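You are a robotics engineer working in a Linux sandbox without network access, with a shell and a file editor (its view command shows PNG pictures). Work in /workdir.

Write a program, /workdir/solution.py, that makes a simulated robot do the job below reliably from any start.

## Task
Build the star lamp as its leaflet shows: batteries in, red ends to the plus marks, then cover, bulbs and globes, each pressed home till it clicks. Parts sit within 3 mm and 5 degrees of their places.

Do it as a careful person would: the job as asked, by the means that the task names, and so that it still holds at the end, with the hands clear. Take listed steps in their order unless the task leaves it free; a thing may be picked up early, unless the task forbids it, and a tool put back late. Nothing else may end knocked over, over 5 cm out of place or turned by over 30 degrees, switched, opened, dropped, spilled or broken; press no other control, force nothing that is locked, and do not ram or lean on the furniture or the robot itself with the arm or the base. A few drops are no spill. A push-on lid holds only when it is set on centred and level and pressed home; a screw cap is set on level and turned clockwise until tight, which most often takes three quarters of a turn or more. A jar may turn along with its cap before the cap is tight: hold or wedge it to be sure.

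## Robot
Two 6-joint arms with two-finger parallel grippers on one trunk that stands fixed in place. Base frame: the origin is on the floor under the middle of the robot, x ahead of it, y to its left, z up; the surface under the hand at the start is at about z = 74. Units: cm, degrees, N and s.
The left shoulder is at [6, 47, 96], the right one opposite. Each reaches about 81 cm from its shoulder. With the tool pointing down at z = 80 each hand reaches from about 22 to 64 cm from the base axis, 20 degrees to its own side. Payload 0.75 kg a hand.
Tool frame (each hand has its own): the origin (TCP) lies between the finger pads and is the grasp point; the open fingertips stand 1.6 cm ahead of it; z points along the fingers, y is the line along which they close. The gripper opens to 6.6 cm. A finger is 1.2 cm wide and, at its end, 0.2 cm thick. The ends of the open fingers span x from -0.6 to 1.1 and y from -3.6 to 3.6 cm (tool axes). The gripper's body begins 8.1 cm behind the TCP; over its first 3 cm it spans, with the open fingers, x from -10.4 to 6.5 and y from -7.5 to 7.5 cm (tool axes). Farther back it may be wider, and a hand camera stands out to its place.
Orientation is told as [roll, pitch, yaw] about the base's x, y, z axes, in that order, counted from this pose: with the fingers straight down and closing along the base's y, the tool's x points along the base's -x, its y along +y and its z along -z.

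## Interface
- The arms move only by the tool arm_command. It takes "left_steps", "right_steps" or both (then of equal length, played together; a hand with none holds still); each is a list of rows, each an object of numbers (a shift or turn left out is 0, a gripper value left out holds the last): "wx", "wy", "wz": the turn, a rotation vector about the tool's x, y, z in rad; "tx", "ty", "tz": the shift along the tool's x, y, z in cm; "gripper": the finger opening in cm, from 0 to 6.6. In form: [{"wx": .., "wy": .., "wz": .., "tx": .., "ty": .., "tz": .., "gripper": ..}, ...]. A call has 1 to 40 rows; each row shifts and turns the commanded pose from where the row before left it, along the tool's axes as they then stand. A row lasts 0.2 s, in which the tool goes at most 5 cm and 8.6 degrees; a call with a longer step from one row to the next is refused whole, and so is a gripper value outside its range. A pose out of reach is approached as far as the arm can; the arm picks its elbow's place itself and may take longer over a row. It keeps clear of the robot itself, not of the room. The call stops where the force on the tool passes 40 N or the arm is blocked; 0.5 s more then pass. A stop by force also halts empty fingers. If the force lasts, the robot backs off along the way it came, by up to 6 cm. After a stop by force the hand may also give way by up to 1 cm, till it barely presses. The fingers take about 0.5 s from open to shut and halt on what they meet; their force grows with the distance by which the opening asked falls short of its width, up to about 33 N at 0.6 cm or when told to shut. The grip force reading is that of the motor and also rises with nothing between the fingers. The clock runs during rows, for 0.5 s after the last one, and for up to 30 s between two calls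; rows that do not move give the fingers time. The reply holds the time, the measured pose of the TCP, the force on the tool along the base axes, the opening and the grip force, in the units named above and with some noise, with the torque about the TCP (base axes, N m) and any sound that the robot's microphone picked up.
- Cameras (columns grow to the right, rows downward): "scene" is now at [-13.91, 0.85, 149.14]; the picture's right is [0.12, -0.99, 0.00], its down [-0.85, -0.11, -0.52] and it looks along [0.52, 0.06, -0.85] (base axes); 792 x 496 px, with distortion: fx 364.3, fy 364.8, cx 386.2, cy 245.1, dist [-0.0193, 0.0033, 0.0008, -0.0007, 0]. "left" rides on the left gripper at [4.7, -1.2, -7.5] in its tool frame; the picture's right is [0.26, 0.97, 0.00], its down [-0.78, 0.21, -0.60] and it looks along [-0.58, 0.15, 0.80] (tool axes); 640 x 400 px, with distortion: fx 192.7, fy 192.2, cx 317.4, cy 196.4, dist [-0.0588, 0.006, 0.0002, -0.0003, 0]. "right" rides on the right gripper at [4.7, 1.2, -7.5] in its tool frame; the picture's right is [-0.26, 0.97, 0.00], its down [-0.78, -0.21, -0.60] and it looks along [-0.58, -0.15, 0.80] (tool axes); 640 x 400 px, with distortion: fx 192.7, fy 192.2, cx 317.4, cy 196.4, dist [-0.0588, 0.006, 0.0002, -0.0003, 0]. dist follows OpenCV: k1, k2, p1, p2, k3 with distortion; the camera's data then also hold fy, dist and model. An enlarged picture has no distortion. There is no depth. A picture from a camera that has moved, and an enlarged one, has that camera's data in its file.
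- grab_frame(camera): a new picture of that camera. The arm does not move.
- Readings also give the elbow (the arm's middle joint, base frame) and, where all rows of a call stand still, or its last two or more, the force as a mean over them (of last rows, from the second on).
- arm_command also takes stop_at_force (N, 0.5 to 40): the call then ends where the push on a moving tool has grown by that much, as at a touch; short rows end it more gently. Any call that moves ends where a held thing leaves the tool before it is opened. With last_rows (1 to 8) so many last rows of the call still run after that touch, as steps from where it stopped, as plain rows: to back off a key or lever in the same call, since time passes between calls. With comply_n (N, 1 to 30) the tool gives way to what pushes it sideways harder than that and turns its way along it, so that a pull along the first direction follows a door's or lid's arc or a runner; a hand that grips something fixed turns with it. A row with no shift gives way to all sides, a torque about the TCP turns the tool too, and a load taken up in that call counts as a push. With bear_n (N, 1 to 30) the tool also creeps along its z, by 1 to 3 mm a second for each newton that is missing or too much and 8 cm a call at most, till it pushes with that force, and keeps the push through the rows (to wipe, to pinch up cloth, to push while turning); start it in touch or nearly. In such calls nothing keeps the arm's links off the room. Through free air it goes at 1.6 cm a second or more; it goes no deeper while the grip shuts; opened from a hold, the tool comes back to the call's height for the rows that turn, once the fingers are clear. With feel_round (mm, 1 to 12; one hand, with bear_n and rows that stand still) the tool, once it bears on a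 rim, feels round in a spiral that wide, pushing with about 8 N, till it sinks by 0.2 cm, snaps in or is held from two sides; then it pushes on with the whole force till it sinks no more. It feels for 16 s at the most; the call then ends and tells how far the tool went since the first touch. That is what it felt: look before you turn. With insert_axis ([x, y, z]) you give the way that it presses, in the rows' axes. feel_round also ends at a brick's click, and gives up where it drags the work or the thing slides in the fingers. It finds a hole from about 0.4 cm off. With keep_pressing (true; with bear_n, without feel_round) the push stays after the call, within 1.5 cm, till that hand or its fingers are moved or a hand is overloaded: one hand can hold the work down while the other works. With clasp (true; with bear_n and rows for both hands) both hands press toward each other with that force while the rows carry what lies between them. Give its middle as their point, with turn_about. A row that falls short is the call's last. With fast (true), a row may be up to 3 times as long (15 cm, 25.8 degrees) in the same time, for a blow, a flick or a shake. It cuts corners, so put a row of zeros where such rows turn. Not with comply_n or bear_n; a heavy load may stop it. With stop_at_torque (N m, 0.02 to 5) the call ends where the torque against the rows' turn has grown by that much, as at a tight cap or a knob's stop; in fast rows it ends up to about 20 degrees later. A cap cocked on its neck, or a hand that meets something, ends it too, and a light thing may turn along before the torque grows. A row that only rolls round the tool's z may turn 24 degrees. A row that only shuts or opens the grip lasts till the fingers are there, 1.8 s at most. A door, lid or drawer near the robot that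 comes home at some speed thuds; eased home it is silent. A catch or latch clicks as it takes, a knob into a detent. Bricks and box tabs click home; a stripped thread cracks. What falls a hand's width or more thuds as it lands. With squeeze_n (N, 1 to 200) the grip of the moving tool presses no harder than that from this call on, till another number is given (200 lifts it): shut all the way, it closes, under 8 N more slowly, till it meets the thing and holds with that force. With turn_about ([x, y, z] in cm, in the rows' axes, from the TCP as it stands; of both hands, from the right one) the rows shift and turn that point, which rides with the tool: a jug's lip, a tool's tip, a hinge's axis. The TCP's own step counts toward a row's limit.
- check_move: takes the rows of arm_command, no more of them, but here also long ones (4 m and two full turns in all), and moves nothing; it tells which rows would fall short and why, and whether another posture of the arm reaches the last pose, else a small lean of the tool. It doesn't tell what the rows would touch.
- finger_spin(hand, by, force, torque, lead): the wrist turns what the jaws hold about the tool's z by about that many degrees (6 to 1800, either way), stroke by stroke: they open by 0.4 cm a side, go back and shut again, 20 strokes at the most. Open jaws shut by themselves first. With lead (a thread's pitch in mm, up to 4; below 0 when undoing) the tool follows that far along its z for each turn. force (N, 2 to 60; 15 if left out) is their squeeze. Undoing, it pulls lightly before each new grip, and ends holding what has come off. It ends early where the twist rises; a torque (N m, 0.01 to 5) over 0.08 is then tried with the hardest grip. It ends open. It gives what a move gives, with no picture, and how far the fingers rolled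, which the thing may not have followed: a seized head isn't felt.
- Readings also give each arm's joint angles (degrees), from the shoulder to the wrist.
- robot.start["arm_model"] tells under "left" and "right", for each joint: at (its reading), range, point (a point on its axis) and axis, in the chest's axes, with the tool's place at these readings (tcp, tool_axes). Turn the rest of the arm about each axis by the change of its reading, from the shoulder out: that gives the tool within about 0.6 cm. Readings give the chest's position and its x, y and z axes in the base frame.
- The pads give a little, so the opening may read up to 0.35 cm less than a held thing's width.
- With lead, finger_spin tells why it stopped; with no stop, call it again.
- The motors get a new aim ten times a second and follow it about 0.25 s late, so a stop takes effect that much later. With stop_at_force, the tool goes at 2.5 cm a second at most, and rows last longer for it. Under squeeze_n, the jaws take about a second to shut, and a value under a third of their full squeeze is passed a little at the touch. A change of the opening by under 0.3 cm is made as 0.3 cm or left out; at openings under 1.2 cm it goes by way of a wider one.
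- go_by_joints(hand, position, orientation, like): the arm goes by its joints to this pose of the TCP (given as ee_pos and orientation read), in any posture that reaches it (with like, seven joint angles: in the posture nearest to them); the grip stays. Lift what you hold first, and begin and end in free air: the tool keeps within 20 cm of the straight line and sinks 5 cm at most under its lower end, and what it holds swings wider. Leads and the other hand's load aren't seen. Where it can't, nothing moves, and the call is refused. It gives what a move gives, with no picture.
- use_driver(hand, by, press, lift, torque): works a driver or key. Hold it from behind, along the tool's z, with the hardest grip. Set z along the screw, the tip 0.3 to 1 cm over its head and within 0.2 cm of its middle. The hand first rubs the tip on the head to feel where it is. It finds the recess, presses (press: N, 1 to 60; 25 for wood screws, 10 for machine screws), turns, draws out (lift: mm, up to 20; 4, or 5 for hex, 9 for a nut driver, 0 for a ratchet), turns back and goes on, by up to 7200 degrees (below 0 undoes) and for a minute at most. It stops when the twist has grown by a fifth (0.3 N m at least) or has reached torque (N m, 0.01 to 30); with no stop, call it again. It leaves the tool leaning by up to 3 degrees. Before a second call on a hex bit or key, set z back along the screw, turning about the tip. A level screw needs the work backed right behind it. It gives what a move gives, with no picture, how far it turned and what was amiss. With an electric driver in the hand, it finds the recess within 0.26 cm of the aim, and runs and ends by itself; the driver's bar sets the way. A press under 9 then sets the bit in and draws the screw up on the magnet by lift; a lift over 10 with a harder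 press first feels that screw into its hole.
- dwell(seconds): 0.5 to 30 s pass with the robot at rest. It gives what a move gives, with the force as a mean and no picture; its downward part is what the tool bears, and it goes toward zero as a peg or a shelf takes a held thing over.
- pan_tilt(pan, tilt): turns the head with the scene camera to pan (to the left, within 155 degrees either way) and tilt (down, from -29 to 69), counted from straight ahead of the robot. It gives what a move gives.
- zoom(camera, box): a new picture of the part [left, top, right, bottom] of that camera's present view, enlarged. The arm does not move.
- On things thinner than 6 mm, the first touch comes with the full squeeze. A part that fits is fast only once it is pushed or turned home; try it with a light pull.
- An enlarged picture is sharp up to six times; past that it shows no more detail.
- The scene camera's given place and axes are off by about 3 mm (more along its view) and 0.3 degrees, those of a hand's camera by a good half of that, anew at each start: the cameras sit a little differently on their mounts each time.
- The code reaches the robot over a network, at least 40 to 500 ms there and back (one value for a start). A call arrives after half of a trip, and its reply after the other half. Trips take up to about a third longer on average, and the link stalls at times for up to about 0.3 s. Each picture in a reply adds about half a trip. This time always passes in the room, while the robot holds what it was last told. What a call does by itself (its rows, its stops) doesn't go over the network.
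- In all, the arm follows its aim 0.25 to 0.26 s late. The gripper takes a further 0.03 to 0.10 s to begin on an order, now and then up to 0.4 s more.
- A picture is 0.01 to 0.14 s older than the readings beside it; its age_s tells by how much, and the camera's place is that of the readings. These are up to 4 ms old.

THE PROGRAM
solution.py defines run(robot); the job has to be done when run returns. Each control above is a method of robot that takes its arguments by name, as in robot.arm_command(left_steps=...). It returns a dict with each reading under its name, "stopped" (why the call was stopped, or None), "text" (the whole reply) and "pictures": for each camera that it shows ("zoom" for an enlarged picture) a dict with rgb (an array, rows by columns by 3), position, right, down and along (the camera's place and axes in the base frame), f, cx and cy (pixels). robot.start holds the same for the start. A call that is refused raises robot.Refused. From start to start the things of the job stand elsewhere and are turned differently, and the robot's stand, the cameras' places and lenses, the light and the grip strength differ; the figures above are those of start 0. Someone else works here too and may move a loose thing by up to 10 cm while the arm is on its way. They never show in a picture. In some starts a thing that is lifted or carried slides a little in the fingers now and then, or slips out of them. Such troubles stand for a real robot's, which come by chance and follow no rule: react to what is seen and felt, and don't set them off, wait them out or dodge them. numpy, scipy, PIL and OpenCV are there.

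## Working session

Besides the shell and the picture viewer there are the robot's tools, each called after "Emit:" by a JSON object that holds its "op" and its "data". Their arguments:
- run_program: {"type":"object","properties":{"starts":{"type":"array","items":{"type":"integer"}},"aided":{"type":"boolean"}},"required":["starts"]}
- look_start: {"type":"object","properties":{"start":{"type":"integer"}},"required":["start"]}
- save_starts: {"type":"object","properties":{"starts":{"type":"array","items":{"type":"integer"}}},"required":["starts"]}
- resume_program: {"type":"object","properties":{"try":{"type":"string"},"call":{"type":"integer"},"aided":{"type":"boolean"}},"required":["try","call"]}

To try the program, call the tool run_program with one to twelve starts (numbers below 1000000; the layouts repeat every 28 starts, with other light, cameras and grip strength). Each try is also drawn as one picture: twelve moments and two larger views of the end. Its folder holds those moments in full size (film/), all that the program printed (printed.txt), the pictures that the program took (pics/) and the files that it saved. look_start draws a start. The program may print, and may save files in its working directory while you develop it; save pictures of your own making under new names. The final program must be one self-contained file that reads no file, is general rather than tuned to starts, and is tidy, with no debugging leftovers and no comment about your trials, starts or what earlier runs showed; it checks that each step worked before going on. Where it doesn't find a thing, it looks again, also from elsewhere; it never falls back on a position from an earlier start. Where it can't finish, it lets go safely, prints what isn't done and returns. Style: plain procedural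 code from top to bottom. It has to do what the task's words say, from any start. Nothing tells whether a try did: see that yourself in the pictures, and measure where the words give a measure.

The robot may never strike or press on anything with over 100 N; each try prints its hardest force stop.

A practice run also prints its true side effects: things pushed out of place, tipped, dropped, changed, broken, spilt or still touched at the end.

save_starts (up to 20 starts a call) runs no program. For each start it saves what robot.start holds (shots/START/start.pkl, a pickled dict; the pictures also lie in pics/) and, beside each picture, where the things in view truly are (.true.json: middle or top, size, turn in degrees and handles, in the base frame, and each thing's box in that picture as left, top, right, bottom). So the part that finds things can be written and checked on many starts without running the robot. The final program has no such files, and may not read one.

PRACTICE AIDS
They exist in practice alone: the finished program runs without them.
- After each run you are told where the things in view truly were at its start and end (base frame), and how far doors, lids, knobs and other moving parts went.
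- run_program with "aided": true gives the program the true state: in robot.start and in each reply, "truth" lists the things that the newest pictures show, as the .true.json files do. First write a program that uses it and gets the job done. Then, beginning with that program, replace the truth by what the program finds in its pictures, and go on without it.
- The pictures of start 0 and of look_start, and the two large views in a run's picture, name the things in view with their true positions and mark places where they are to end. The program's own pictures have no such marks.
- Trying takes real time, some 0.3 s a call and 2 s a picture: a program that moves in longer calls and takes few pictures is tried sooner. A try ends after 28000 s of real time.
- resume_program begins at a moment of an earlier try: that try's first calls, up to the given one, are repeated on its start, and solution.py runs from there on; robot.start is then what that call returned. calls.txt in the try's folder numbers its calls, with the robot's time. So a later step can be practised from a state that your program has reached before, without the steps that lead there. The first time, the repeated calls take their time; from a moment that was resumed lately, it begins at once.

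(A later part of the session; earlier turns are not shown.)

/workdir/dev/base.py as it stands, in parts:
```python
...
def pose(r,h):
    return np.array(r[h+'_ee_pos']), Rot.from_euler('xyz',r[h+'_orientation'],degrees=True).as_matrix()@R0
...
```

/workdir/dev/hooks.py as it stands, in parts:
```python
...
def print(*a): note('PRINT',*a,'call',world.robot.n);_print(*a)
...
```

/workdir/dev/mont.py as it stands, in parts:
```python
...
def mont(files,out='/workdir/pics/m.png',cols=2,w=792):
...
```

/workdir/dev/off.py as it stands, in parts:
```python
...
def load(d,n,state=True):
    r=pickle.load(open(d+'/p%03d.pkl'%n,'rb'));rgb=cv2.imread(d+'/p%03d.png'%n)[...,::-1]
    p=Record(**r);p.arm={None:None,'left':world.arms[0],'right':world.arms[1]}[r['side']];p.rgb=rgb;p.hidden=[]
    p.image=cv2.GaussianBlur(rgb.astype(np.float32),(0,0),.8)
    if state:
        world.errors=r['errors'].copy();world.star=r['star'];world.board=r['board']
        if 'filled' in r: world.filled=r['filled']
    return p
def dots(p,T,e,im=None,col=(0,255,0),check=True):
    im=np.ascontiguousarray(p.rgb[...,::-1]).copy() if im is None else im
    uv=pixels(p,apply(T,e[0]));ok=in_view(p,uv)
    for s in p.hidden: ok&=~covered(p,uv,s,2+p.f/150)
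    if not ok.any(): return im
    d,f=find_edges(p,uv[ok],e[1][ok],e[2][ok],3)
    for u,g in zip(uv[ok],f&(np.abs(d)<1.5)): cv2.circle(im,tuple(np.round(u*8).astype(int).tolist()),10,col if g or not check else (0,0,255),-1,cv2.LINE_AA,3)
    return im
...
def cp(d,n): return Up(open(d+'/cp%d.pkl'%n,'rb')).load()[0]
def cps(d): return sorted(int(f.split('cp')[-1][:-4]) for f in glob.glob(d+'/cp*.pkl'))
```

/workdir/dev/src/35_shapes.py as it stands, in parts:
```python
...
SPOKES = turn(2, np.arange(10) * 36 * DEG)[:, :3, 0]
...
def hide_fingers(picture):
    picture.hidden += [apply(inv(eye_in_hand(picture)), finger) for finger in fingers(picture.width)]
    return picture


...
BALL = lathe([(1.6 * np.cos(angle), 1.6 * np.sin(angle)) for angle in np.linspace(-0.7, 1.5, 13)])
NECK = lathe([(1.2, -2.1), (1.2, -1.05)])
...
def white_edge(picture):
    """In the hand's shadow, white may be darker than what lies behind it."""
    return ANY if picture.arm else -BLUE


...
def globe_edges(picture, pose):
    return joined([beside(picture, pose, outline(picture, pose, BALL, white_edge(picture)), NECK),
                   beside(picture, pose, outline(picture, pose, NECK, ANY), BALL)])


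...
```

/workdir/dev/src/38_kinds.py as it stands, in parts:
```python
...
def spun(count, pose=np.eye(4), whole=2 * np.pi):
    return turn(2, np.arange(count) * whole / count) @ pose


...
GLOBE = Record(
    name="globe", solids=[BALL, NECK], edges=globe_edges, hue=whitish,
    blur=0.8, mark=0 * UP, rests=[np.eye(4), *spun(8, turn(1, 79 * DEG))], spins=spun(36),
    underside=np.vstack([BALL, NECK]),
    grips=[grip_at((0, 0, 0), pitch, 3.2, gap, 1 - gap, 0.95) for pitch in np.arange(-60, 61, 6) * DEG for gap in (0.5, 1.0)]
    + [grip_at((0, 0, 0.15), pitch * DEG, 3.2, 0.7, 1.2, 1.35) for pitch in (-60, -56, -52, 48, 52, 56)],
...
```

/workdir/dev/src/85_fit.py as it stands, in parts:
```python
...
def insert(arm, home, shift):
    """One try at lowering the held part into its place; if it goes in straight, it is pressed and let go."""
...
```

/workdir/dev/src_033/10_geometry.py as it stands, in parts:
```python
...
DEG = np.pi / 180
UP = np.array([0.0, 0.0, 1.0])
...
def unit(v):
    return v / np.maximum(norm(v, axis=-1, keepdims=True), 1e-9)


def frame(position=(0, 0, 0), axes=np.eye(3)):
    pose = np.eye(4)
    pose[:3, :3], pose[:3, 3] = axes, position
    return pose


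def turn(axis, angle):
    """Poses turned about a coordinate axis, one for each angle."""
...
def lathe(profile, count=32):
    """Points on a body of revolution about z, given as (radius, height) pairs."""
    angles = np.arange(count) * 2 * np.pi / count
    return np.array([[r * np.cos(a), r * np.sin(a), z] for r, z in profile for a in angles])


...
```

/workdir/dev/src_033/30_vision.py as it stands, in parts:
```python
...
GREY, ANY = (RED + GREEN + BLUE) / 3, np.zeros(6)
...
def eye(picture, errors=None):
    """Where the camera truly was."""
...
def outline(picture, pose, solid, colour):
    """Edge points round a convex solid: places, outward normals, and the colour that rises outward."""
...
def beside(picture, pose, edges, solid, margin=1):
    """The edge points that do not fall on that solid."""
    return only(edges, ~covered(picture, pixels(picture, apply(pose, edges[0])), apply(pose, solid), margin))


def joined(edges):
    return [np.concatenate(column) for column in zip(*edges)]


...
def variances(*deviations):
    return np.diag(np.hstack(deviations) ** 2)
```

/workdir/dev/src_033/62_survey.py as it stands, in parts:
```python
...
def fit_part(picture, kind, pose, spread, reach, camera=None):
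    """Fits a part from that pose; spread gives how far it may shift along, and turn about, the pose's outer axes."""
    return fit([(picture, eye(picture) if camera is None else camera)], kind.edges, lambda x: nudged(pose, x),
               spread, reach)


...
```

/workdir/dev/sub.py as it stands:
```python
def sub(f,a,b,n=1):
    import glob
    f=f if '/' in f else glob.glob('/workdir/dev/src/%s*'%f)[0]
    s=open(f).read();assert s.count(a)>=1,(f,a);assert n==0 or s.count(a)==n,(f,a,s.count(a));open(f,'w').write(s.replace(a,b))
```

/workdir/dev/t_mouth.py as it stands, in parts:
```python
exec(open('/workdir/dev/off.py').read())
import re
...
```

```bash
cd /workdir; cat dev/src/70_plan.py dev/src/90_main.py; cat dev/hooks.py; cat dev/build.sh dev/lg.sh dev/off.py
```

```text
# ---------------------------------------------------------------- choosing how to take and to place

HOVER = 4.0
PUSH = 2.4      # how far the aim lies below a hand that presses
LENS = np.array([4.7, 0, -7.5])


def strain(arm, poses):
    """How awkward these tool poses are for the arm; infinite where it cannot take them."""
    q = joints_for(arm, poses)
    room = np.minimum(q - LOWEST, HIGHEST - q) / (np.array([10, 8, 16, 25, 22, 15]) * DEG)
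    return np.where((room > 0).all(-1), 2 * (np.maximum(1 - room, 0) ** 2).sum(-1), np.inf)


def crowding(maps, poses, opening):
    """How badly the hand lacks room in these poses, which it reaches straight from above."""
    points = hand_points(opening)
    wanted = np.interp(points[:, 2], [-7, -1, 1.6], [1.3, 0.6, 0.4])
    lack = np.maximum(wanted - clearance(maps, apply(poses, points) + 0.3 * UP), 0).max(-1)
    return np.where(lack < 0.7, 20 * lack ** 2, np.inf)


def misgivings(poses):
    """Extra costs for tool poses like those at which something has failed."""
    return sum(2 * np.exp(-((poses - failed) ** 2 * [4, 4, 4, 0.2]).sum((-1, -2))) for failed in world.failures)


def hand_costs(maps, poses, openings, arms, push=0.0):
    """The costs of tool poses (grips by spins) for each arm."""
    costs = np.full((len(arms),) + poses.shape[:2], np.inf)
    level = (poses[..., 2, 2] < -0.45) & (np.abs(poses[..., 2, 1]) < 0.3)
    for opening in set(openings):
        chosen = level & (np.array(openings) == opening)[:, None]
        reach = np.max([[strain(arm, raised(poses[chosen], height)) for arm in arms] for height in (-push, HOVER)], 0)
        some = np.isfinite(reach).any(0)
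        reach[:, some] += crowding(maps, poses[chosen][some], opening)
        costs[:, chosen] = reach + 10 * poses[chosen][:, 2, 1] ** 2 + misgivings(poses[chosen])
    return costs


def tool_poses(kind, pose, grips):
    return pose @ kind.spins @ np.array([grip.pose for grip in grips])[:, None]


def resting_costs(maps, kind, pose):
    """The costs of taking a part from that pose or of leaving it there, by arm, grip and spin."""
    costs = hand_costs(maps, tool_poses(kind, pose, kind.grips), [grip.opening for grip in kind.grips], world.arms)
    return costs + np.array([grip.cost for grip in kind.grips])[:, None]


def seating_costs(maps, kind, seat, grips, arms):
    """The same for setting it into the star, of which the camera should see much, and from above."""
    poses = tool_poses(kind, raised(world.star @ kind.seats[seat], 0.6 * (kind is BATTERY)), grips)
    costs = hand_costs(maps, poses, [grip.width + 0.4 for grip in grips], arms, PUSH)
    steepness = -(poses[..., :3, :3] @ unit(UP - LENS))[..., 2]
    rays = unit(apply(inv(raised(poses, kind.entry + 1.5)), apply(world.star, np.vstack([CORNERS, SOCKETS]))) - LENS)
    aside, ahead = np.abs(rays[..., 1]), np.arctan2(-rays[..., 0], rays[..., 2])
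    shown = ((aside < 0.8) & (ahead > -12 * DEG) & (ahead < (20 + 20 * aside) * DEG)).sum(-1)
    return (costs + 8 * np.maximum(0.8 - steepness, 0) + 0.2 * np.maximum(7 - shown, 0)
            + np.where([[grip.fits] for grip in grips], 0, np.inf))


def hardship(maps, kind, seat):
    """The cost of the easiest way into a seat."""
    return seating_costs(maps, kind, seat, kind.grips, world.arms).min()


def star_goal():
    """A place nearby, with a clear way to it, at which the star's empty seats are much easier to reach; or None."""
    def worst(star):
        world.star = star
        maps = terrain()
        return min(max(hardship(maps, kind, seat) for kind in KINDS for seat in empty_seats(kind)), 12)

    if world.slides > 1 or any(on_the_star(part) for part in world.parts):
        return None
    star, maps = world.star, terrain(star=False)
    best, goal = worst(star) - 1, None
    if best < (10 if world.slides else 4 if world.filled["bulb"] else 1.2):
        return None
    foot = apply(star, np.linspace(CORNERS, np.roll(CORNERS, 1, 0), 12).reshape(-1, 3)) - (STAR_HEIGHT - 0.1) * UP
    for shift in turn(2, np.array([0, 25, -25, 50, -50, 80, -80]) * DEG)[:, :3, 0] * -4.4:
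        room = min(headroom(maps, foot + shift * share)[:, 3].min() for share in (0.3, 0.6, 1))
        on_board = np.abs(apply(inv(world.board) @ frame(shift) @ star, SOCKETS)[:, :2]) < BOARD[0, :2] - 0.5
        if room > 0 and on_board.all() and worst(frame(shift) @ star) < best:
            best, goal = worst(world.star) - 0.3, world.star
    world.star = star
    return goal


def stopovers(maps, kind):
    """Poses in which a part can rest on the table, with room round it."""
    spots = np.array([(x, y, world.board[2, 3] - BOARD_HEIGHT) for x in (30, 34, 38) for y in range(-36, 37, 4)])
    around = spots[:, None] + lathe([(0, 0.1), (2, 0.1), (3.6, 0.1)], 12)
    spots = spots[headroom(maps, around)[..., -1].min(1) > 0]
    spots = [min(spots, key=lambda spot: norm(spot[:2] - (34, y))) for y in (0, 16, -16, 30) if len(spots)]
    return [frame(spot - UP * apply(rest, kind.underside)[:, 2].min()) @ rest
            for spot in spots for rest in (kind.rests[:1] if kind is GLOBE else kind.rests)]


def choose(kind):
    """The best next move with a loose part of that kind: into the star, or else to where it is easier to take."""
    astray = [part for part in loose_parts(kind) if on_the_star(part)]
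    maps = terrain(astray)
    seating = np.array([seating_costs(maps, kind, seat, kind.grips, world.arms).min(-1) for seat in empty_seats(kind)])
    hardness = np.minimum(seating.min((1, 2)), 5)
    seating = (seating - 0.5 * hardness[:, None, None]).min(0)
    moves, parts = [], astray or loose_parts(kind)
    takes = [resting_costs(terrain([part]), kind, part.pose) for part in parts]

    def offer(after, stopover):
        for part, costs in zip(parts, takes):
            totals = costs + after[..., None]
            arm, grip, spin = np.unravel_index(np.argmin(totals), totals.shape)
            moves.append(Record(cost=totals.min(), part=part, arm=world.arms[arm], grip=kind.grips[grip],
                                hold=kind.spins[spin] @ kind.grips[grip].pose, stopover=stopover))

    offer(seating, None)
    if min(move.cost for move in moves) > 4:
        for pose in stopovers(maps, kind):
            costs = resting_costs(maps, kind, pose).min(-1)
            offer(costs + (costs + seating).min() + 2, pose)
    return min(moves, key=lambda move: move.cost)



# ---------------------------------------------------------------- the job

PATIENCE = 10       # setbacks in a row


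def get_clear():
    """Notes what the hands still hold, opens the others and lifts them off the work."""
    for arm in world.arms:
        if not arm.parked:
            lean_on(arm, arm.q, TIP, 0)
        if arm.held:
            set_fingers(arm, 0)
            if arm.width < 0.6 * arm.held.width:
                arm.held = None
        if clearance(terrain(), apply(tool(arm), hand_points(arm.width))).min() < 1.6:
            if not arm.held:
                set_fingers(arm, min(arm.width + 0.6, OPEN))
            if np.isfinite(strain(arm, raised(tool(arm), HOVER))):
                move(arm, raised(tool(arm), HOVER), 4, free=False)


def take_stock():
    """Gets the arms and the knowledge of the table ready for the next step."""
    get_clear()
    if not all(arm.calibrated for arm in world.arms):
        find_star()
        for arm in world.arms:
            if not arm.calibrated:
                calibrate(arm)
        find_star()
        read_marks()
    survey()


def advance(kind, setbacks):
    """Takes the next step with a part of that kind."""
    resting = resting_parts(kind)
    goal = None if resting else star_goal()
    holder = next((arm for arm in world.arms if arm.held), None)
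    if holder and holder.held.kind is kind and not resting and goal is None and setbacks == 1:
        set_in(holder)
    elif holder:
        lay_down(holder, stopovers(terrain(), holder.held.kind))
    elif resting and world.presses < 2:
        press_home(kind, resting[0].seat)
    elif goal is not None:
        slide_star(goal)
    elif not loose_parts(kind):
        search(kind)
    else:
        plan = choose(kind)
        if not np.isfinite(plan.cost):
            raise Setback(f"no hand can take a {kind.name}")
        take(plan)
        if plan.stopover is None:
            set_in(plan.arm)
        else:
            lay_down(plan.arm, plan.stopover)


def finish():
    """Lays down what is still held, clears the hands away and tells what is left to do."""
    try:
        get_clear()
        for arm in world.arms:
            if arm.held:
                lay_down(arm, stopovers(terrain(), arm.held.kind))
            park(arm)
    except (Setback, world.robot.Refused) as reason:
        print(f"The hands could not be cleared away: {reason}.")
    left = [f"{len(empty_seats(kind))} x {kind.name}" for kind in KINDS if empty_seats(kind)]
    print("Not done: " + ", ".join(left) + "." if left else "The lamp is built: every part has clicked home.")


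def run(robot):
    wake(robot)
    setbacks, ready = 0, False
    while setbacks < PATIENCE and next_kind():
        fitted = len(fitted_parts())
        try:
            if not ready:
                take_stock()
            ready, world.attempt = True, None
            if next_kind():
                advance(next_kind(), setbacks)
        except (Setback, robot.Refused) as reason:
            print(f"Setback: {reason}.")
            setbacks, ready = setbacks + 1, False
            if world.attempt is not None:
                world.failures.append(world.attempt)
        if len(fitted_parts()) > fitted:
            setbacks = 0
    finish()
import pickle,time,copy
np.set_printoptions(precision=2,suppress=True,linewidth=170)
LOG=open('log.txt','w');PICS=[]
def note(*a):
    __import__('builtins').print('%5.0f'%getattr(world,'t',0),*a,file=LOG,flush=True)
_take=take_readings
def take_readings(reply):
    world.t=reply['time_s'];world.reply=reply
    for a in world.arms: a.moment=reply[a.side+'_moment'];a.force=reply[a.side+'_force']
    odd=[l for l in reply['text'].split('\n') if l and not l.startswith(('left_','right_','chest','head pan','time','left joints','right joints','stops so far'))]
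    if odd and world.t>0: note('!!',odd)
    return _take(reply)
_look=look
def look(arm=None,at=None,span=None):
    z=world.robot.zoom
    def zz(**k): world.pic=z(**k);return world.pic
    real=world.robot;world.robot=Record(zoom=zz)
    try: p=_look(arm,at,span)
    finally: world.robot=real
    rgb=world.pic['pictures']['zoom']['rgb'];p.n=len(PICS);PICS.append(0)
    cv2.imwrite('p%03d.png'%p.n,rgb[...,::-1])
    pickle.dump(dict({k:v for k,v in vars(p).items() if k not in('image','arm')},side=arm and arm.side,errors=world.errors.copy(),eye=eye(p),star=world.star,board=world.board,truth=world.pic.get('truth'),t=world.t,filled=world.filled,call=real.n),open('p%03d.pkl'%p.n,'wb'))
    return p
_fit=fit
def fit(views,edges,place,spread,reach,start=None):
    r=_fit(views,edges,place,spread,reach,start);world.last=r;return r
_see_star=see_star
def see_star(picture,needed=0.5):
    t=time.process_time();r=_see_star(picture,needed);l=world.last
    note('star p%d'%picture.n,'ok' if r is not None else 'FAIL','%d %.2f'%(l.count,l.share),l.x[:3],l.x[3:]/DEG,'->',untwist(world.star)/[1,1,1,DEG,DEG,DEG],'cpu %.1f'%(time.process_time()-t))
    return r
def ori(az,tilt,roll): return turn(2,az*DEG)@turn(1,(180-tilt)*DEG)@turn(2,roll*DEG)

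class Counting:
    def __init__(s,r): s.r=r;s.start=r.start;s.n=0;s.Refused=r.Refused
    def __getattr__(s,k):
        f=getattr(s.r,k)
        def g(**a): s.n+=1;return f(**a)
        return g
class Pk(pickle.Pickler):
    def persistent_id(s,o):
        for k in KINDS:
            if o is k: return k.name
        if o is world.robot: return 'robot'
class Up(pickle.Unpickler):
    def persistent_load(s,i): return world.robot if i=='robot' else [k for k in KINDS if k.name==i][0]
def checkpoint(name,extra=None):
    note('CHECKPOINT',name,'call',world.robot.n)
    Pk(open('cp%d.pkl'%world.robot.n,'wb')).dump(({k:v for k,v in vars(world).items() if k not in('pic','last','reply')},extra))
def restore(robot,d,n):
    world.robot=Counting(robot);world.robot.n=n;w,extra=Up(open('/workdir/runs/%s/cp%d.pkl'%(d,n),'rb')).load();vars(world).update(w);return extra
_wake=wake
def wake(robot): _wake(Counting(robot))
def D(x): return np.round(x/np.array([1,1,1,DEG,DEG,DEG]),2)
def overlay(p,kind,T,name):
    im=cv2.imread('p%03d.png'%p.n);e=kind.edges(p,T);uv=pixels(p,apply(T,e[0]))
    for u in uv: cv2.circle(im,tuple(np.round(u*8).astype(int).tolist()),9,(255,0,0),-1,cv2.LINE_AA,3)
    cv2.imwrite('o%03d.png'%p.n,im)
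_fit_part=fit_part
def fit_part(picture,kind,pose,spread,reach,camera=None):
    r=_fit_part(picture,kind,pose,spread,reach,camera)
    if picture.arm and r.count>getattr(picture,'best',-1):
        picture.best=r.count;overlay(picture,kind,inv(eye(picture) if camera is None else camera)@r.pose,'')
        note(' fit p%d'%picture.n,kind.name,r.count,'%.2f'%r.share,D(r.x))
    return r
_grasp=grasp
def grasp(arm,pose,grip):
    try: _grasp(arm,pose,grip)
    finally: note(' grasp',arm.side,'off',D(difference(tool(arm),pose)),'width',arm.width,'of',grip.width,'ff',world.reply[arm.side+'_finger_force'])
_choose=choose
def choose(kind):
    m=_choose(kind);P=m.part.pose@m.hold
    note('PLAN',kind.name,m.part.pose[:3,3],m.arm.side,'stop' if m.stopover is not None else '','call',world.robot.n,'cost %.1f pitch %d tilt %d open %.1f'%(m.cost,round(np.degrees(np.arctan2(m.grip.pose[2,0],-m.grip.pose[2,2]))),round(np.degrees(np.arccos(-P[2,2]))),m.grip.opening));return m
_send=send
def send(arm,aims,grip=None):
    _send(arm,aims,grip)
    Pk(open('cp%d.pkl'%world.robot.n,'wb')).dump(({k:v for k,v in vars(world).items() if k not in('pic','last','reply')},None))

def torques(a):
    J=slope(lambda q:difference(forward(a,q),forward(a,a.q)),a.q);return -J.T@np.r_[a.force,100*np.array(a.moment)]
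_lean=lean_on
def lean_on(arm,posture,point,force):
    _lean(arm,posture,point,force);st(arm,'lean %d'%force)
_line_up=line_up
def line_up(arm,pose,point,within):
    n=world.robot.n;_line_up(arm,pose,point,within);st(arm,'lined%d'%(world.robot.n-n))
_descend=descend
def descend(arm,pose,point,step=0.45):
    n=world.robot.n;r=_descend(arm,pose,point,step);st(arm,'down%d'%(world.robot.n-n));return r
_insert=insert
def insert(arm,home,shift):
    world.home=home;world.P=arm.held;k=arm.held.kind;n=world.robot.n;f=len(fitted_parts())
    try: _insert(arm,home,shift);note('INSERT',k.name,'OK' if len(fitted_parts())>f else 'MISS' if arm.held else 'RESTS',home[:2,3].round(1),shift[:2],'call',n,arm.side,'tilt %d'%np.degrees(np.arccos(-tool(arm)[2,2])))
    finally: world.home=world.H=None
_press_home=press_home
def press_home(kind,seat):
    n=world.robot.n;world.home=frame((*kind.seats[seat][:2,3],apply(kind.seats[seat],np.vstack(kind.solids))[:,2].max()));world.P=Record(in_hand=frame(TIP))
    try: _press_home(kind,seat)
    finally: world.home=world.H=None;note('POKE',kind.name,seat,seat in world.filled[kind.name],'call',n,world.worker.side,'tilt %d'%np.degrees(np.arccos(-tool(world.worker)[2,2])))
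_see_held=see_held
def see_held(arm,p,play):
    if p.in_hand is not getattr(p,'mine',None): p.gripped=p.in_hand
    r=_see_held(arm,p,play);p.mine=p.in_hand;note(' held p%d'%(len(PICS)-1),p.in_hand[:3,3],D(difference(p.in_hand,p.gripped)),arm.width,'NOTSEEN' if r is None else '');return r
RESID=False
_print=print
def print(*a): note('PRINT',*a,'call',world.robot.n);_print(*a)
_gather=gather
def gather(p):
    _gather(p);note('parts',[(q.kind.name[:2],q.pose[:2,3].round(1).tolist()) for q in world.parts],'unseen',[unseen(k) for k in KINDS])
_slide=slide_star
def slide_star(g):
    note('SLIDE',world.star[:2,3],g[:2,3]);_slide(g)
_lay=lay_down
def lay_down(a,p):
    q=a.held;_lay(a,p);note('LAID',q.kind.name,q.pose[:3,3])
def st(arm,t):
    if getattr(world,'H',None) is not None: note('   ',t,D(difference(tool(arm)@world.P.in_hand,world.H))[:6 if hasattr(world.P,'kind') else 3],arm.force,arm.width)
_star_near=star_near
def star_near(arm,at):
    S=_star_near(arm,at)
    if getattr(world,'home',None) is not None: world.H=S@world.home
    return S
#!/bin/bash
cd /workdir; cat dev/src/*.py dev/hooks.py $1 > solution.py; python -m pyflakes solution.py 2>/dev/null | grep -v redefinition; python -c "import ast;ast.parse(open('/workdir/solution.py').read())"
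#!/bin/bash
# lg.sh run start from to
awk -v a=${3:-0} -v b=${4:-99999} '$1>=a && $1<=b' /workdir/runs/$(printf %03d $1)_start$2/log.txt | grep -v '^ *[0-9]* star p[0-9]* ok' | sed -E 's/ +/ /g; s/\[ /[/g; s/ \]/]/g; s/!! None .*\[.heard: ([a-z, ]*).\]/HEARD \1/; s/!! stopped.*/STOP/; s/\b0\.([0-9])/.\1/g' | cut -c1-${5:-150}
import glob,pickle,sys,time,os
sys.path.insert(0,'/workdir/dev')
for f in sorted(glob.glob('/workdir/dev/src/*.py')): exec(compile(open(f).read(),f,'exec'))
np.set_printoptions(precision=2,suppress=True,linewidth=170)
from mont import mont
world.filled={"battery": [], "cover": [], "bulb": [], "globe": []};world.parts=[];world.failures=[];world.slides=0
if 'fitted_parts' not in globals(): fitted_parts=lambda:[]
world.arms=[Record(side=s,slot=slice(12*i,12*i+12),mirror=np.array([g,1,1,g,1,g]),shoulder=np.array([6,47*g,96.]),bias=np.zeros(6),held=None,parked=True) for i,(s,g) in enumerate((('left',1),('right',-1)))]
def rdir(run,s=None): return glob.glob('/workdir/runs/%03d_start%s'%(run,'*' if s is None else s))[0]
def load(d,n,state=True):
    r=pickle.load(open(d+'/p%03d.pkl'%n,'rb'));rgb=cv2.imread(d+'/p%03d.png'%n)[...,::-1]
    p=Record(**r);p.arm={None:None,'left':world.arms[0],'right':world.arms[1]}[r['side']];p.rgb=rgb;p.hidden=[]
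    p.image=cv2.GaussianBlur(rgb.astype(np.float32),(0,0),.8)
    if state:
        world.errors=r['errors'].copy();world.star=r['star'];world.board=r['board']
        if 'filled' in r: world.filled=r['filled']
    return p
def dots(p,T,e,im=None,col=(0,255,0),check=True):
    im=np.ascontiguousarray(p.rgb[...,::-1]).copy() if im is None else im
    uv=pixels(p,apply(T,e[0]));ok=in_view(p,uv)
    for s in p.hidden: ok&=~covered(p,uv,s,2+p.f/150)
    if not ok.any(): return im
    d,f=find_edges(p,uv[ok],e[1][ok],e[2][ok],3)
    for u,g in zip(uv[ok],f&(np.abs(d)<1.5)): cv2.circle(im,tuple(np.round(u*8).astype(int).tolist()),10,col if g or not check else (0,0,255),-1,cv2.LINE_AA,3)
    return im
class Up(pickle.Unpickler):
    def persistent_load(s,i): return None if i=='robot' else [k for k in KINDS if k.name==i][0]
def cp(d,n): return Up(open(d+'/cp%d.pkl'%n,'rb')).load()[0]
def cps(d): return sorted(int(f.split('cp')[-1][:-4]) for f in glob.glob(d+'/cp*.pkl'))
```

```bash
cd /workdir; cat dev/mont.py; cat dev/sub.py; python dev/mont.py 3 runs/033_start75/p196.png runs/033_start75/p218.png runs/033_start75/p309.png runs/033_start75/p336.png runs/033_start75/p344.png; grep -n "PRINT\|PLAN globe\|LAID\|heard" runs/033_start75/log.txt | sed -E 's/ +/ /g' | cut -c1-140 | tail -50
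```

```text
import cv2,numpy as np,sys,glob,os
def mont(files,out='/workdir/pics/m.png',cols=2,w=792):
    ims=[]
    for f in files:
        im=cv2.imread(f) if isinstance(f,str) else f
        im=cv2.resize(im,(w,int(w*.63)),interpolation=cv2.INTER_AREA if im.shape[1]>w else cv2.INTER_CUBIC)
        if isinstance(f,str): cv2.putText(im,os.path.basename(f)[:-4],(4,16),0,.5,(0,255,255),1)
        ims.append(im)
    while len(ims)%cols: ims.append(ims[0]*0)
    cv2.imwrite(out,np.vstack([np.hstack(ims[i:i+cols]) for i in range(0,len(ims),cols)]))
if __name__=='__main__':
    a=sys.argv[1:];cols=2
    if a[0].isdigit(): cols=int(a[0]);a=a[1:]
    mont([f for f in a if not os.path.basename(f).startswith('000_')],cols=cols,w=1584//cols)
def sub(f,a,b,n=1):
    import glob
    f=f if '/' in f else glob.glob('/workdir/dev/src/%s*'%f)[0]
    s=open(f).read();assert s.count(a)>=1,(f,a);assert n==0 or s.count(a)==n,(f,a,s.count(a));open(f,'w').write(s.replace(a,b))
25: 164 !! ['heard: snap']
34: 217 LAID battery [30.11 -3.87 74.38]
46: 286 !! ['heard: snap']
56: 341 LAID cover [30.17 -3.71 74.36]
95: 456 PRINT Setback: the cover does not click home. call 208
108: 503 PRINT Setback: the cover does not click home. call 234
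123: 568 !! ['heard: snap']
147: 634 !! ['heard: snap']
185: 730 !! ['heard: snap']
223: 828 !! ['heard: snap']
232: 871 LAID bulb [30.07 0.04 74.53]
249: 935 !! ['heard: snap']
267: 994 !! ['heard: snap']
271: 1000 PLAN globe [64.14 43.83 76.64] left call 516 cost 0.0 pitch -6 tilt 6 open 5.2
287: 1057 !! ['heard: snap']
291: 1062 PLAN globe [62.85 38.29 76.64] left call 553 cost 0.0 pitch -6 tilt 6 open 5.2
305: 1111 !! ['heard: snap']
309: 1116 PLAN globe [ 64.88 -18.86 76.64] right call 586 cost 0.1 pitch 42 tilt 42 open 5.2
323: 1191 !! ['heard: snap']
327: 1196 PLAN globe [ 54.66 -26.7 76.64] right stop call 622 cost 2.0 pitch -54 tilt 54 open 5.2
333: 1242 LAID globe [30.27 0.34 75.96]
334: 1242 PLAN globe [30.27 0.34 75.96] left call 643 cost 0.0 pitch -6 tilt 6 open 5.2
351: 1302 !! ['heard: snap']
355: 1308 PLAN globe [ 60.5 -26.72 76.64] right stop call 676 cost 2.2 pitch -54 tilt 54 open 5.2
361: 1351 LAID globe [30.1 0.18 75.95]
362: 1351 PLAN globe [30.1 0.18 75.95] left call 695 cost 0.2 pitch 36 tilt 36 open 5.2
393: 1443 !! ['heard: pop']
395: 1446 !! ['heard: snap']
407: 1478 PRINT Setback: the globe does not click home. call 765
425: 1511 PLAN globe [60.34 10.13 79.02] left call 791 cost inf pitch -60 tilt 19 open 4.2
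426: 1511 PRINT Setback: no hand can take a globe. call 791
444: 1540 PLAN globe [59.99 10.56 79.01] left stop call 815 cost 4.7 pitch -48 tilt 32 open 4.2
446: 1550 PRINT Setback: the globe is not where it was. call 817
465: 1586 PLAN globe [60.29 10.11 79.01] left call 842 cost 13.5 pitch 48 tilt 32 open 4.6
467: 1592 PRINT Setback: the globe is not where it was. call 844
503: 1695 PLAN globe [91.7 30.25 75.4 ] left call 887 cost inf pitch -60 tilt 19 open 4.2
504: 1695 PRINT Setback: no hand can take a globe. call 887
522: 1724 PLAN globe [60.28 10.1 78.99] left call 911 cost inf pitch -60 tilt 19 open 4.2
523: 1724 PRINT Setback: no hand can take a globe. call 911
538: 1755 PLAN globe [60.25 10. 78.99] left call 935 cost inf pitch -60 tilt 19 open 4.2
539: 1755 PRINT Setback: no hand can take a globe. call 935
557: 1784 PLAN globe [60.25 10.09 78.98] left call 959 cost 15.5 pitch 48 tilt 32 open 4.6
615: 1975 PRINT Setback: the globe does not go in. call 1076
618: 2012 LAID globe [30.03 -0.04 75.87]
619: 2012 PLAN globe [30.03 -0.04 75.87] left call 1095 cost 0.9 pitch 30 tilt 30 open 5.2
622: 2030 PRINT Setback: the fingers did not get hold. call 1105
625: 2042 PLAN globe [30.25 -0.25 75.36] right stop call 1116 cost 3.3 pitch -54 tilt 27 open 5.2
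627: 2055 PRINT Setback: the globe is not where it was. call 1118
628: 2068 PRINT Not done: 1 x globe. call 1122
```

View /workdir/pics/m.png

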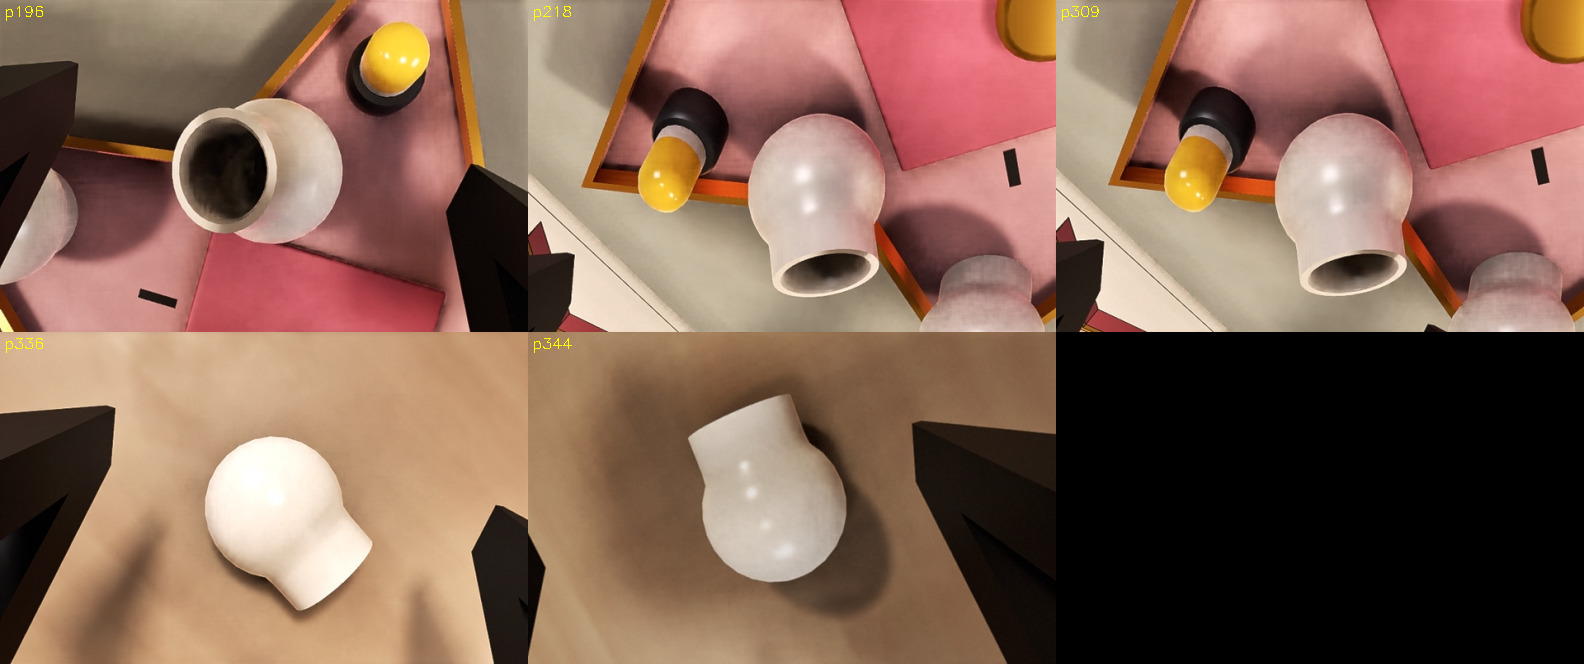

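```bash
cd /workdir; python - <<'E'
import sys;sys.path.insert(0,'dev')
from sub import sub
sub('85','SPOKES[[0, 5, 8, 2]]','SPOKES[[5, 8, 2, 0]]')
sub('35','''NECK = lathe([(1.2, -2.1), (1.2, -1.05)])
''','''NECK = lathe([(1.2, -2.1), (1.2, -1.05)])
MOUTH = lathe([(1.0, -2.1)])
''')
sub('35','''    return joined([beside(picture, pose, outline(picture, pose, BALL, white_edge(picture)), NECK),
                   beside(picture, pose, outline(picture, pose, NECK, ANY), BALL)])''','''    mouth = [outline(picture, pose, MOUTH, GREY)] if unit(inv(pose)[:3, 3] + 2.1 * UP)[2] < -0.25 else []
    return joined([beside(picture, pose, outline(picture, pose, BALL, white_edge(picture)), NECK),
                   beside(picture, pose, outline(picture, pose, NECK, ANY), BALL)] + mouth)''')
E
cat > dev/t_neck.py <<'E'
exec(open('/workdir/dev/off.py').read())
import re
def search(picture,seen):
    rests=[np.eye(4)]+[r for t in (79,115) for r in spun(10,turn(1,t*DEG))]
    return max((fit_part(picture,GLOBE,frame(seen.pose[:3,3])@r,variances([0.5]*3,[0.25]*3),0.04*picture.f) for r in rests),key=lambda r:r.count*r.share)
ims=[]
for d in sorted(glob.glob('/workdir/runs/033_start*')+glob.glob('/workdir/runs/034_start*')):
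    L=open(d+'/log.txt').read().split('\n')
    for i,l in enumerate(L):
        m=re.search(r'PLAN globe \[([^\]]*)\].*call (\d+)',l)
        if not m: continue
        f=re.search(r'fit p(\d+) globe',L[i+1])
        if not f: continue
        n=int(f.group(1));p=load(d,n);c=[k for k in cps(d) if k<p.call][-1];w=cp(d,c)
        at=np.array(m.group(1).split(),float)
        part=min([q for q in w['parts'] if q.kind is GLOBE],key=lambda q:norm(q.pose[:3,3]-at))
        hide_fingers(p)
        spread = variances(0.7, 0.7, 0.2, 0.7 * GLOBE.sway, 0.7 * GLOBE.sway, 0.001)
        seen=max([fit_part(p, GLOBE, frame(shift) @ part.pose, spread, 0.05 * p.f) for shift in [(0, 0, 0), *SPOKES[::2] * 0.6]],key=lambda r:r.count)
        t=time.time();b=search(p,seen);t=time.time()-t
        ang=np.degrees(np.arccos(np.clip(b.pose[:3,2]@seen.pose[:3,2],-1,1)))
        if ang>12 or seen.share<.8:
            print(d[-11:],n,'%d %.2f | %d %.2f ratio %.2f angle %.0f'%(seen.count,seen.share,b.count,b.share,b.count*b.share/max(seen.count*seen.share,1),ang),b.pose[:3,3],b.pose[:3,2],'%.1f s'%t)
            if b.count*b.share>1.1*seen.count*seen.share:
                T=inv(eye(p))@b.pose;im=dots(p,T,globe_edges(p,T));cv2.putText(im,d[-5:]+' %d'%n,(10,40),0,1.2,(0,255,255),2);ims.append(im)
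mont(ims[:12],cols=4,w=396)
E
python dev/t_neck.py
```

```text
033_start51 105 77 0.73 | 87 0.82 ratio 1.28 angle 2 [70.56 17.36 76.87] [ 0.02 -0.03  1.  ] 0.3 s
033_start52 168 15 0.14 | 37 0.35 ratio 6.26 angle 81 [63.01 61.45 75.03] [-0.99  0.04  0.12] 0.3 s
033_start52 188 6 0.07 | 27 0.24 ratio 6.45 angle 137 [62.9  60.76 75.66] [-0.   -0.85  0.53] 0.3 s
033_start52 208 23 0.26 | 40 0.37 ratio 2.46 angle 100 [62.68 62.   75.45] [-0.01 -0.91 -0.41] 0.2 s
033_start52 228 34 0.39 | 48 0.45 ratio 1.62 angle 92 [62.63 59.9  75.59] [ 0.96 -0.05 -0.27] 0.3 s
033_start52 248 38 0.45 | 62 0.40 ratio 1.44 angle 105 [62.27 60.09 75.33] [-0.84  0.05 -0.54] 0.3 s
033_start52 282 37 0.44 | 47 0.45 ratio 1.32 angle 90 [61.99 60.23 75.21] [ 0.92  0.04 -0.39] 0.4 s
033_start75 196 44 0.41 | 70 0.64 ratio 2.51 angle 104 [60.   10.53 78.93] [ 0.24 -0.97 -0.09] 0.5 s
033_start75 218 54 0.58 | 96 0.91 ratio 2.80 angle 54 [59.99 10.55 78.94] [-0.17 -0.91 -0.38] 0.4 s
033_start75 309 57 0.61 | 94 0.90 ratio 2.41 angle 55 [59.97 10.5  78.91] [-0.17 -0.89 -0.42] 0.4 s
033_start75 336 60 0.75 | 106 1.00 ratio 2.36 angle 90 [30.13  0.13 75.38] [-0.09 -1.   -0.  ] 0.4 s
033_start75 344 63 0.58 | 111 1.00 ratio 3.05 angle 13 [30.09 -0.17 75.54] [-0.12 -0.99  0.  ] 0.4 s
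034_start53 122 0 0.00 | 0 0.00 ratio 0.00 angle 0 [ 67.93 -27.2   76.89] [0. 0. 1.] 0.3 s
```

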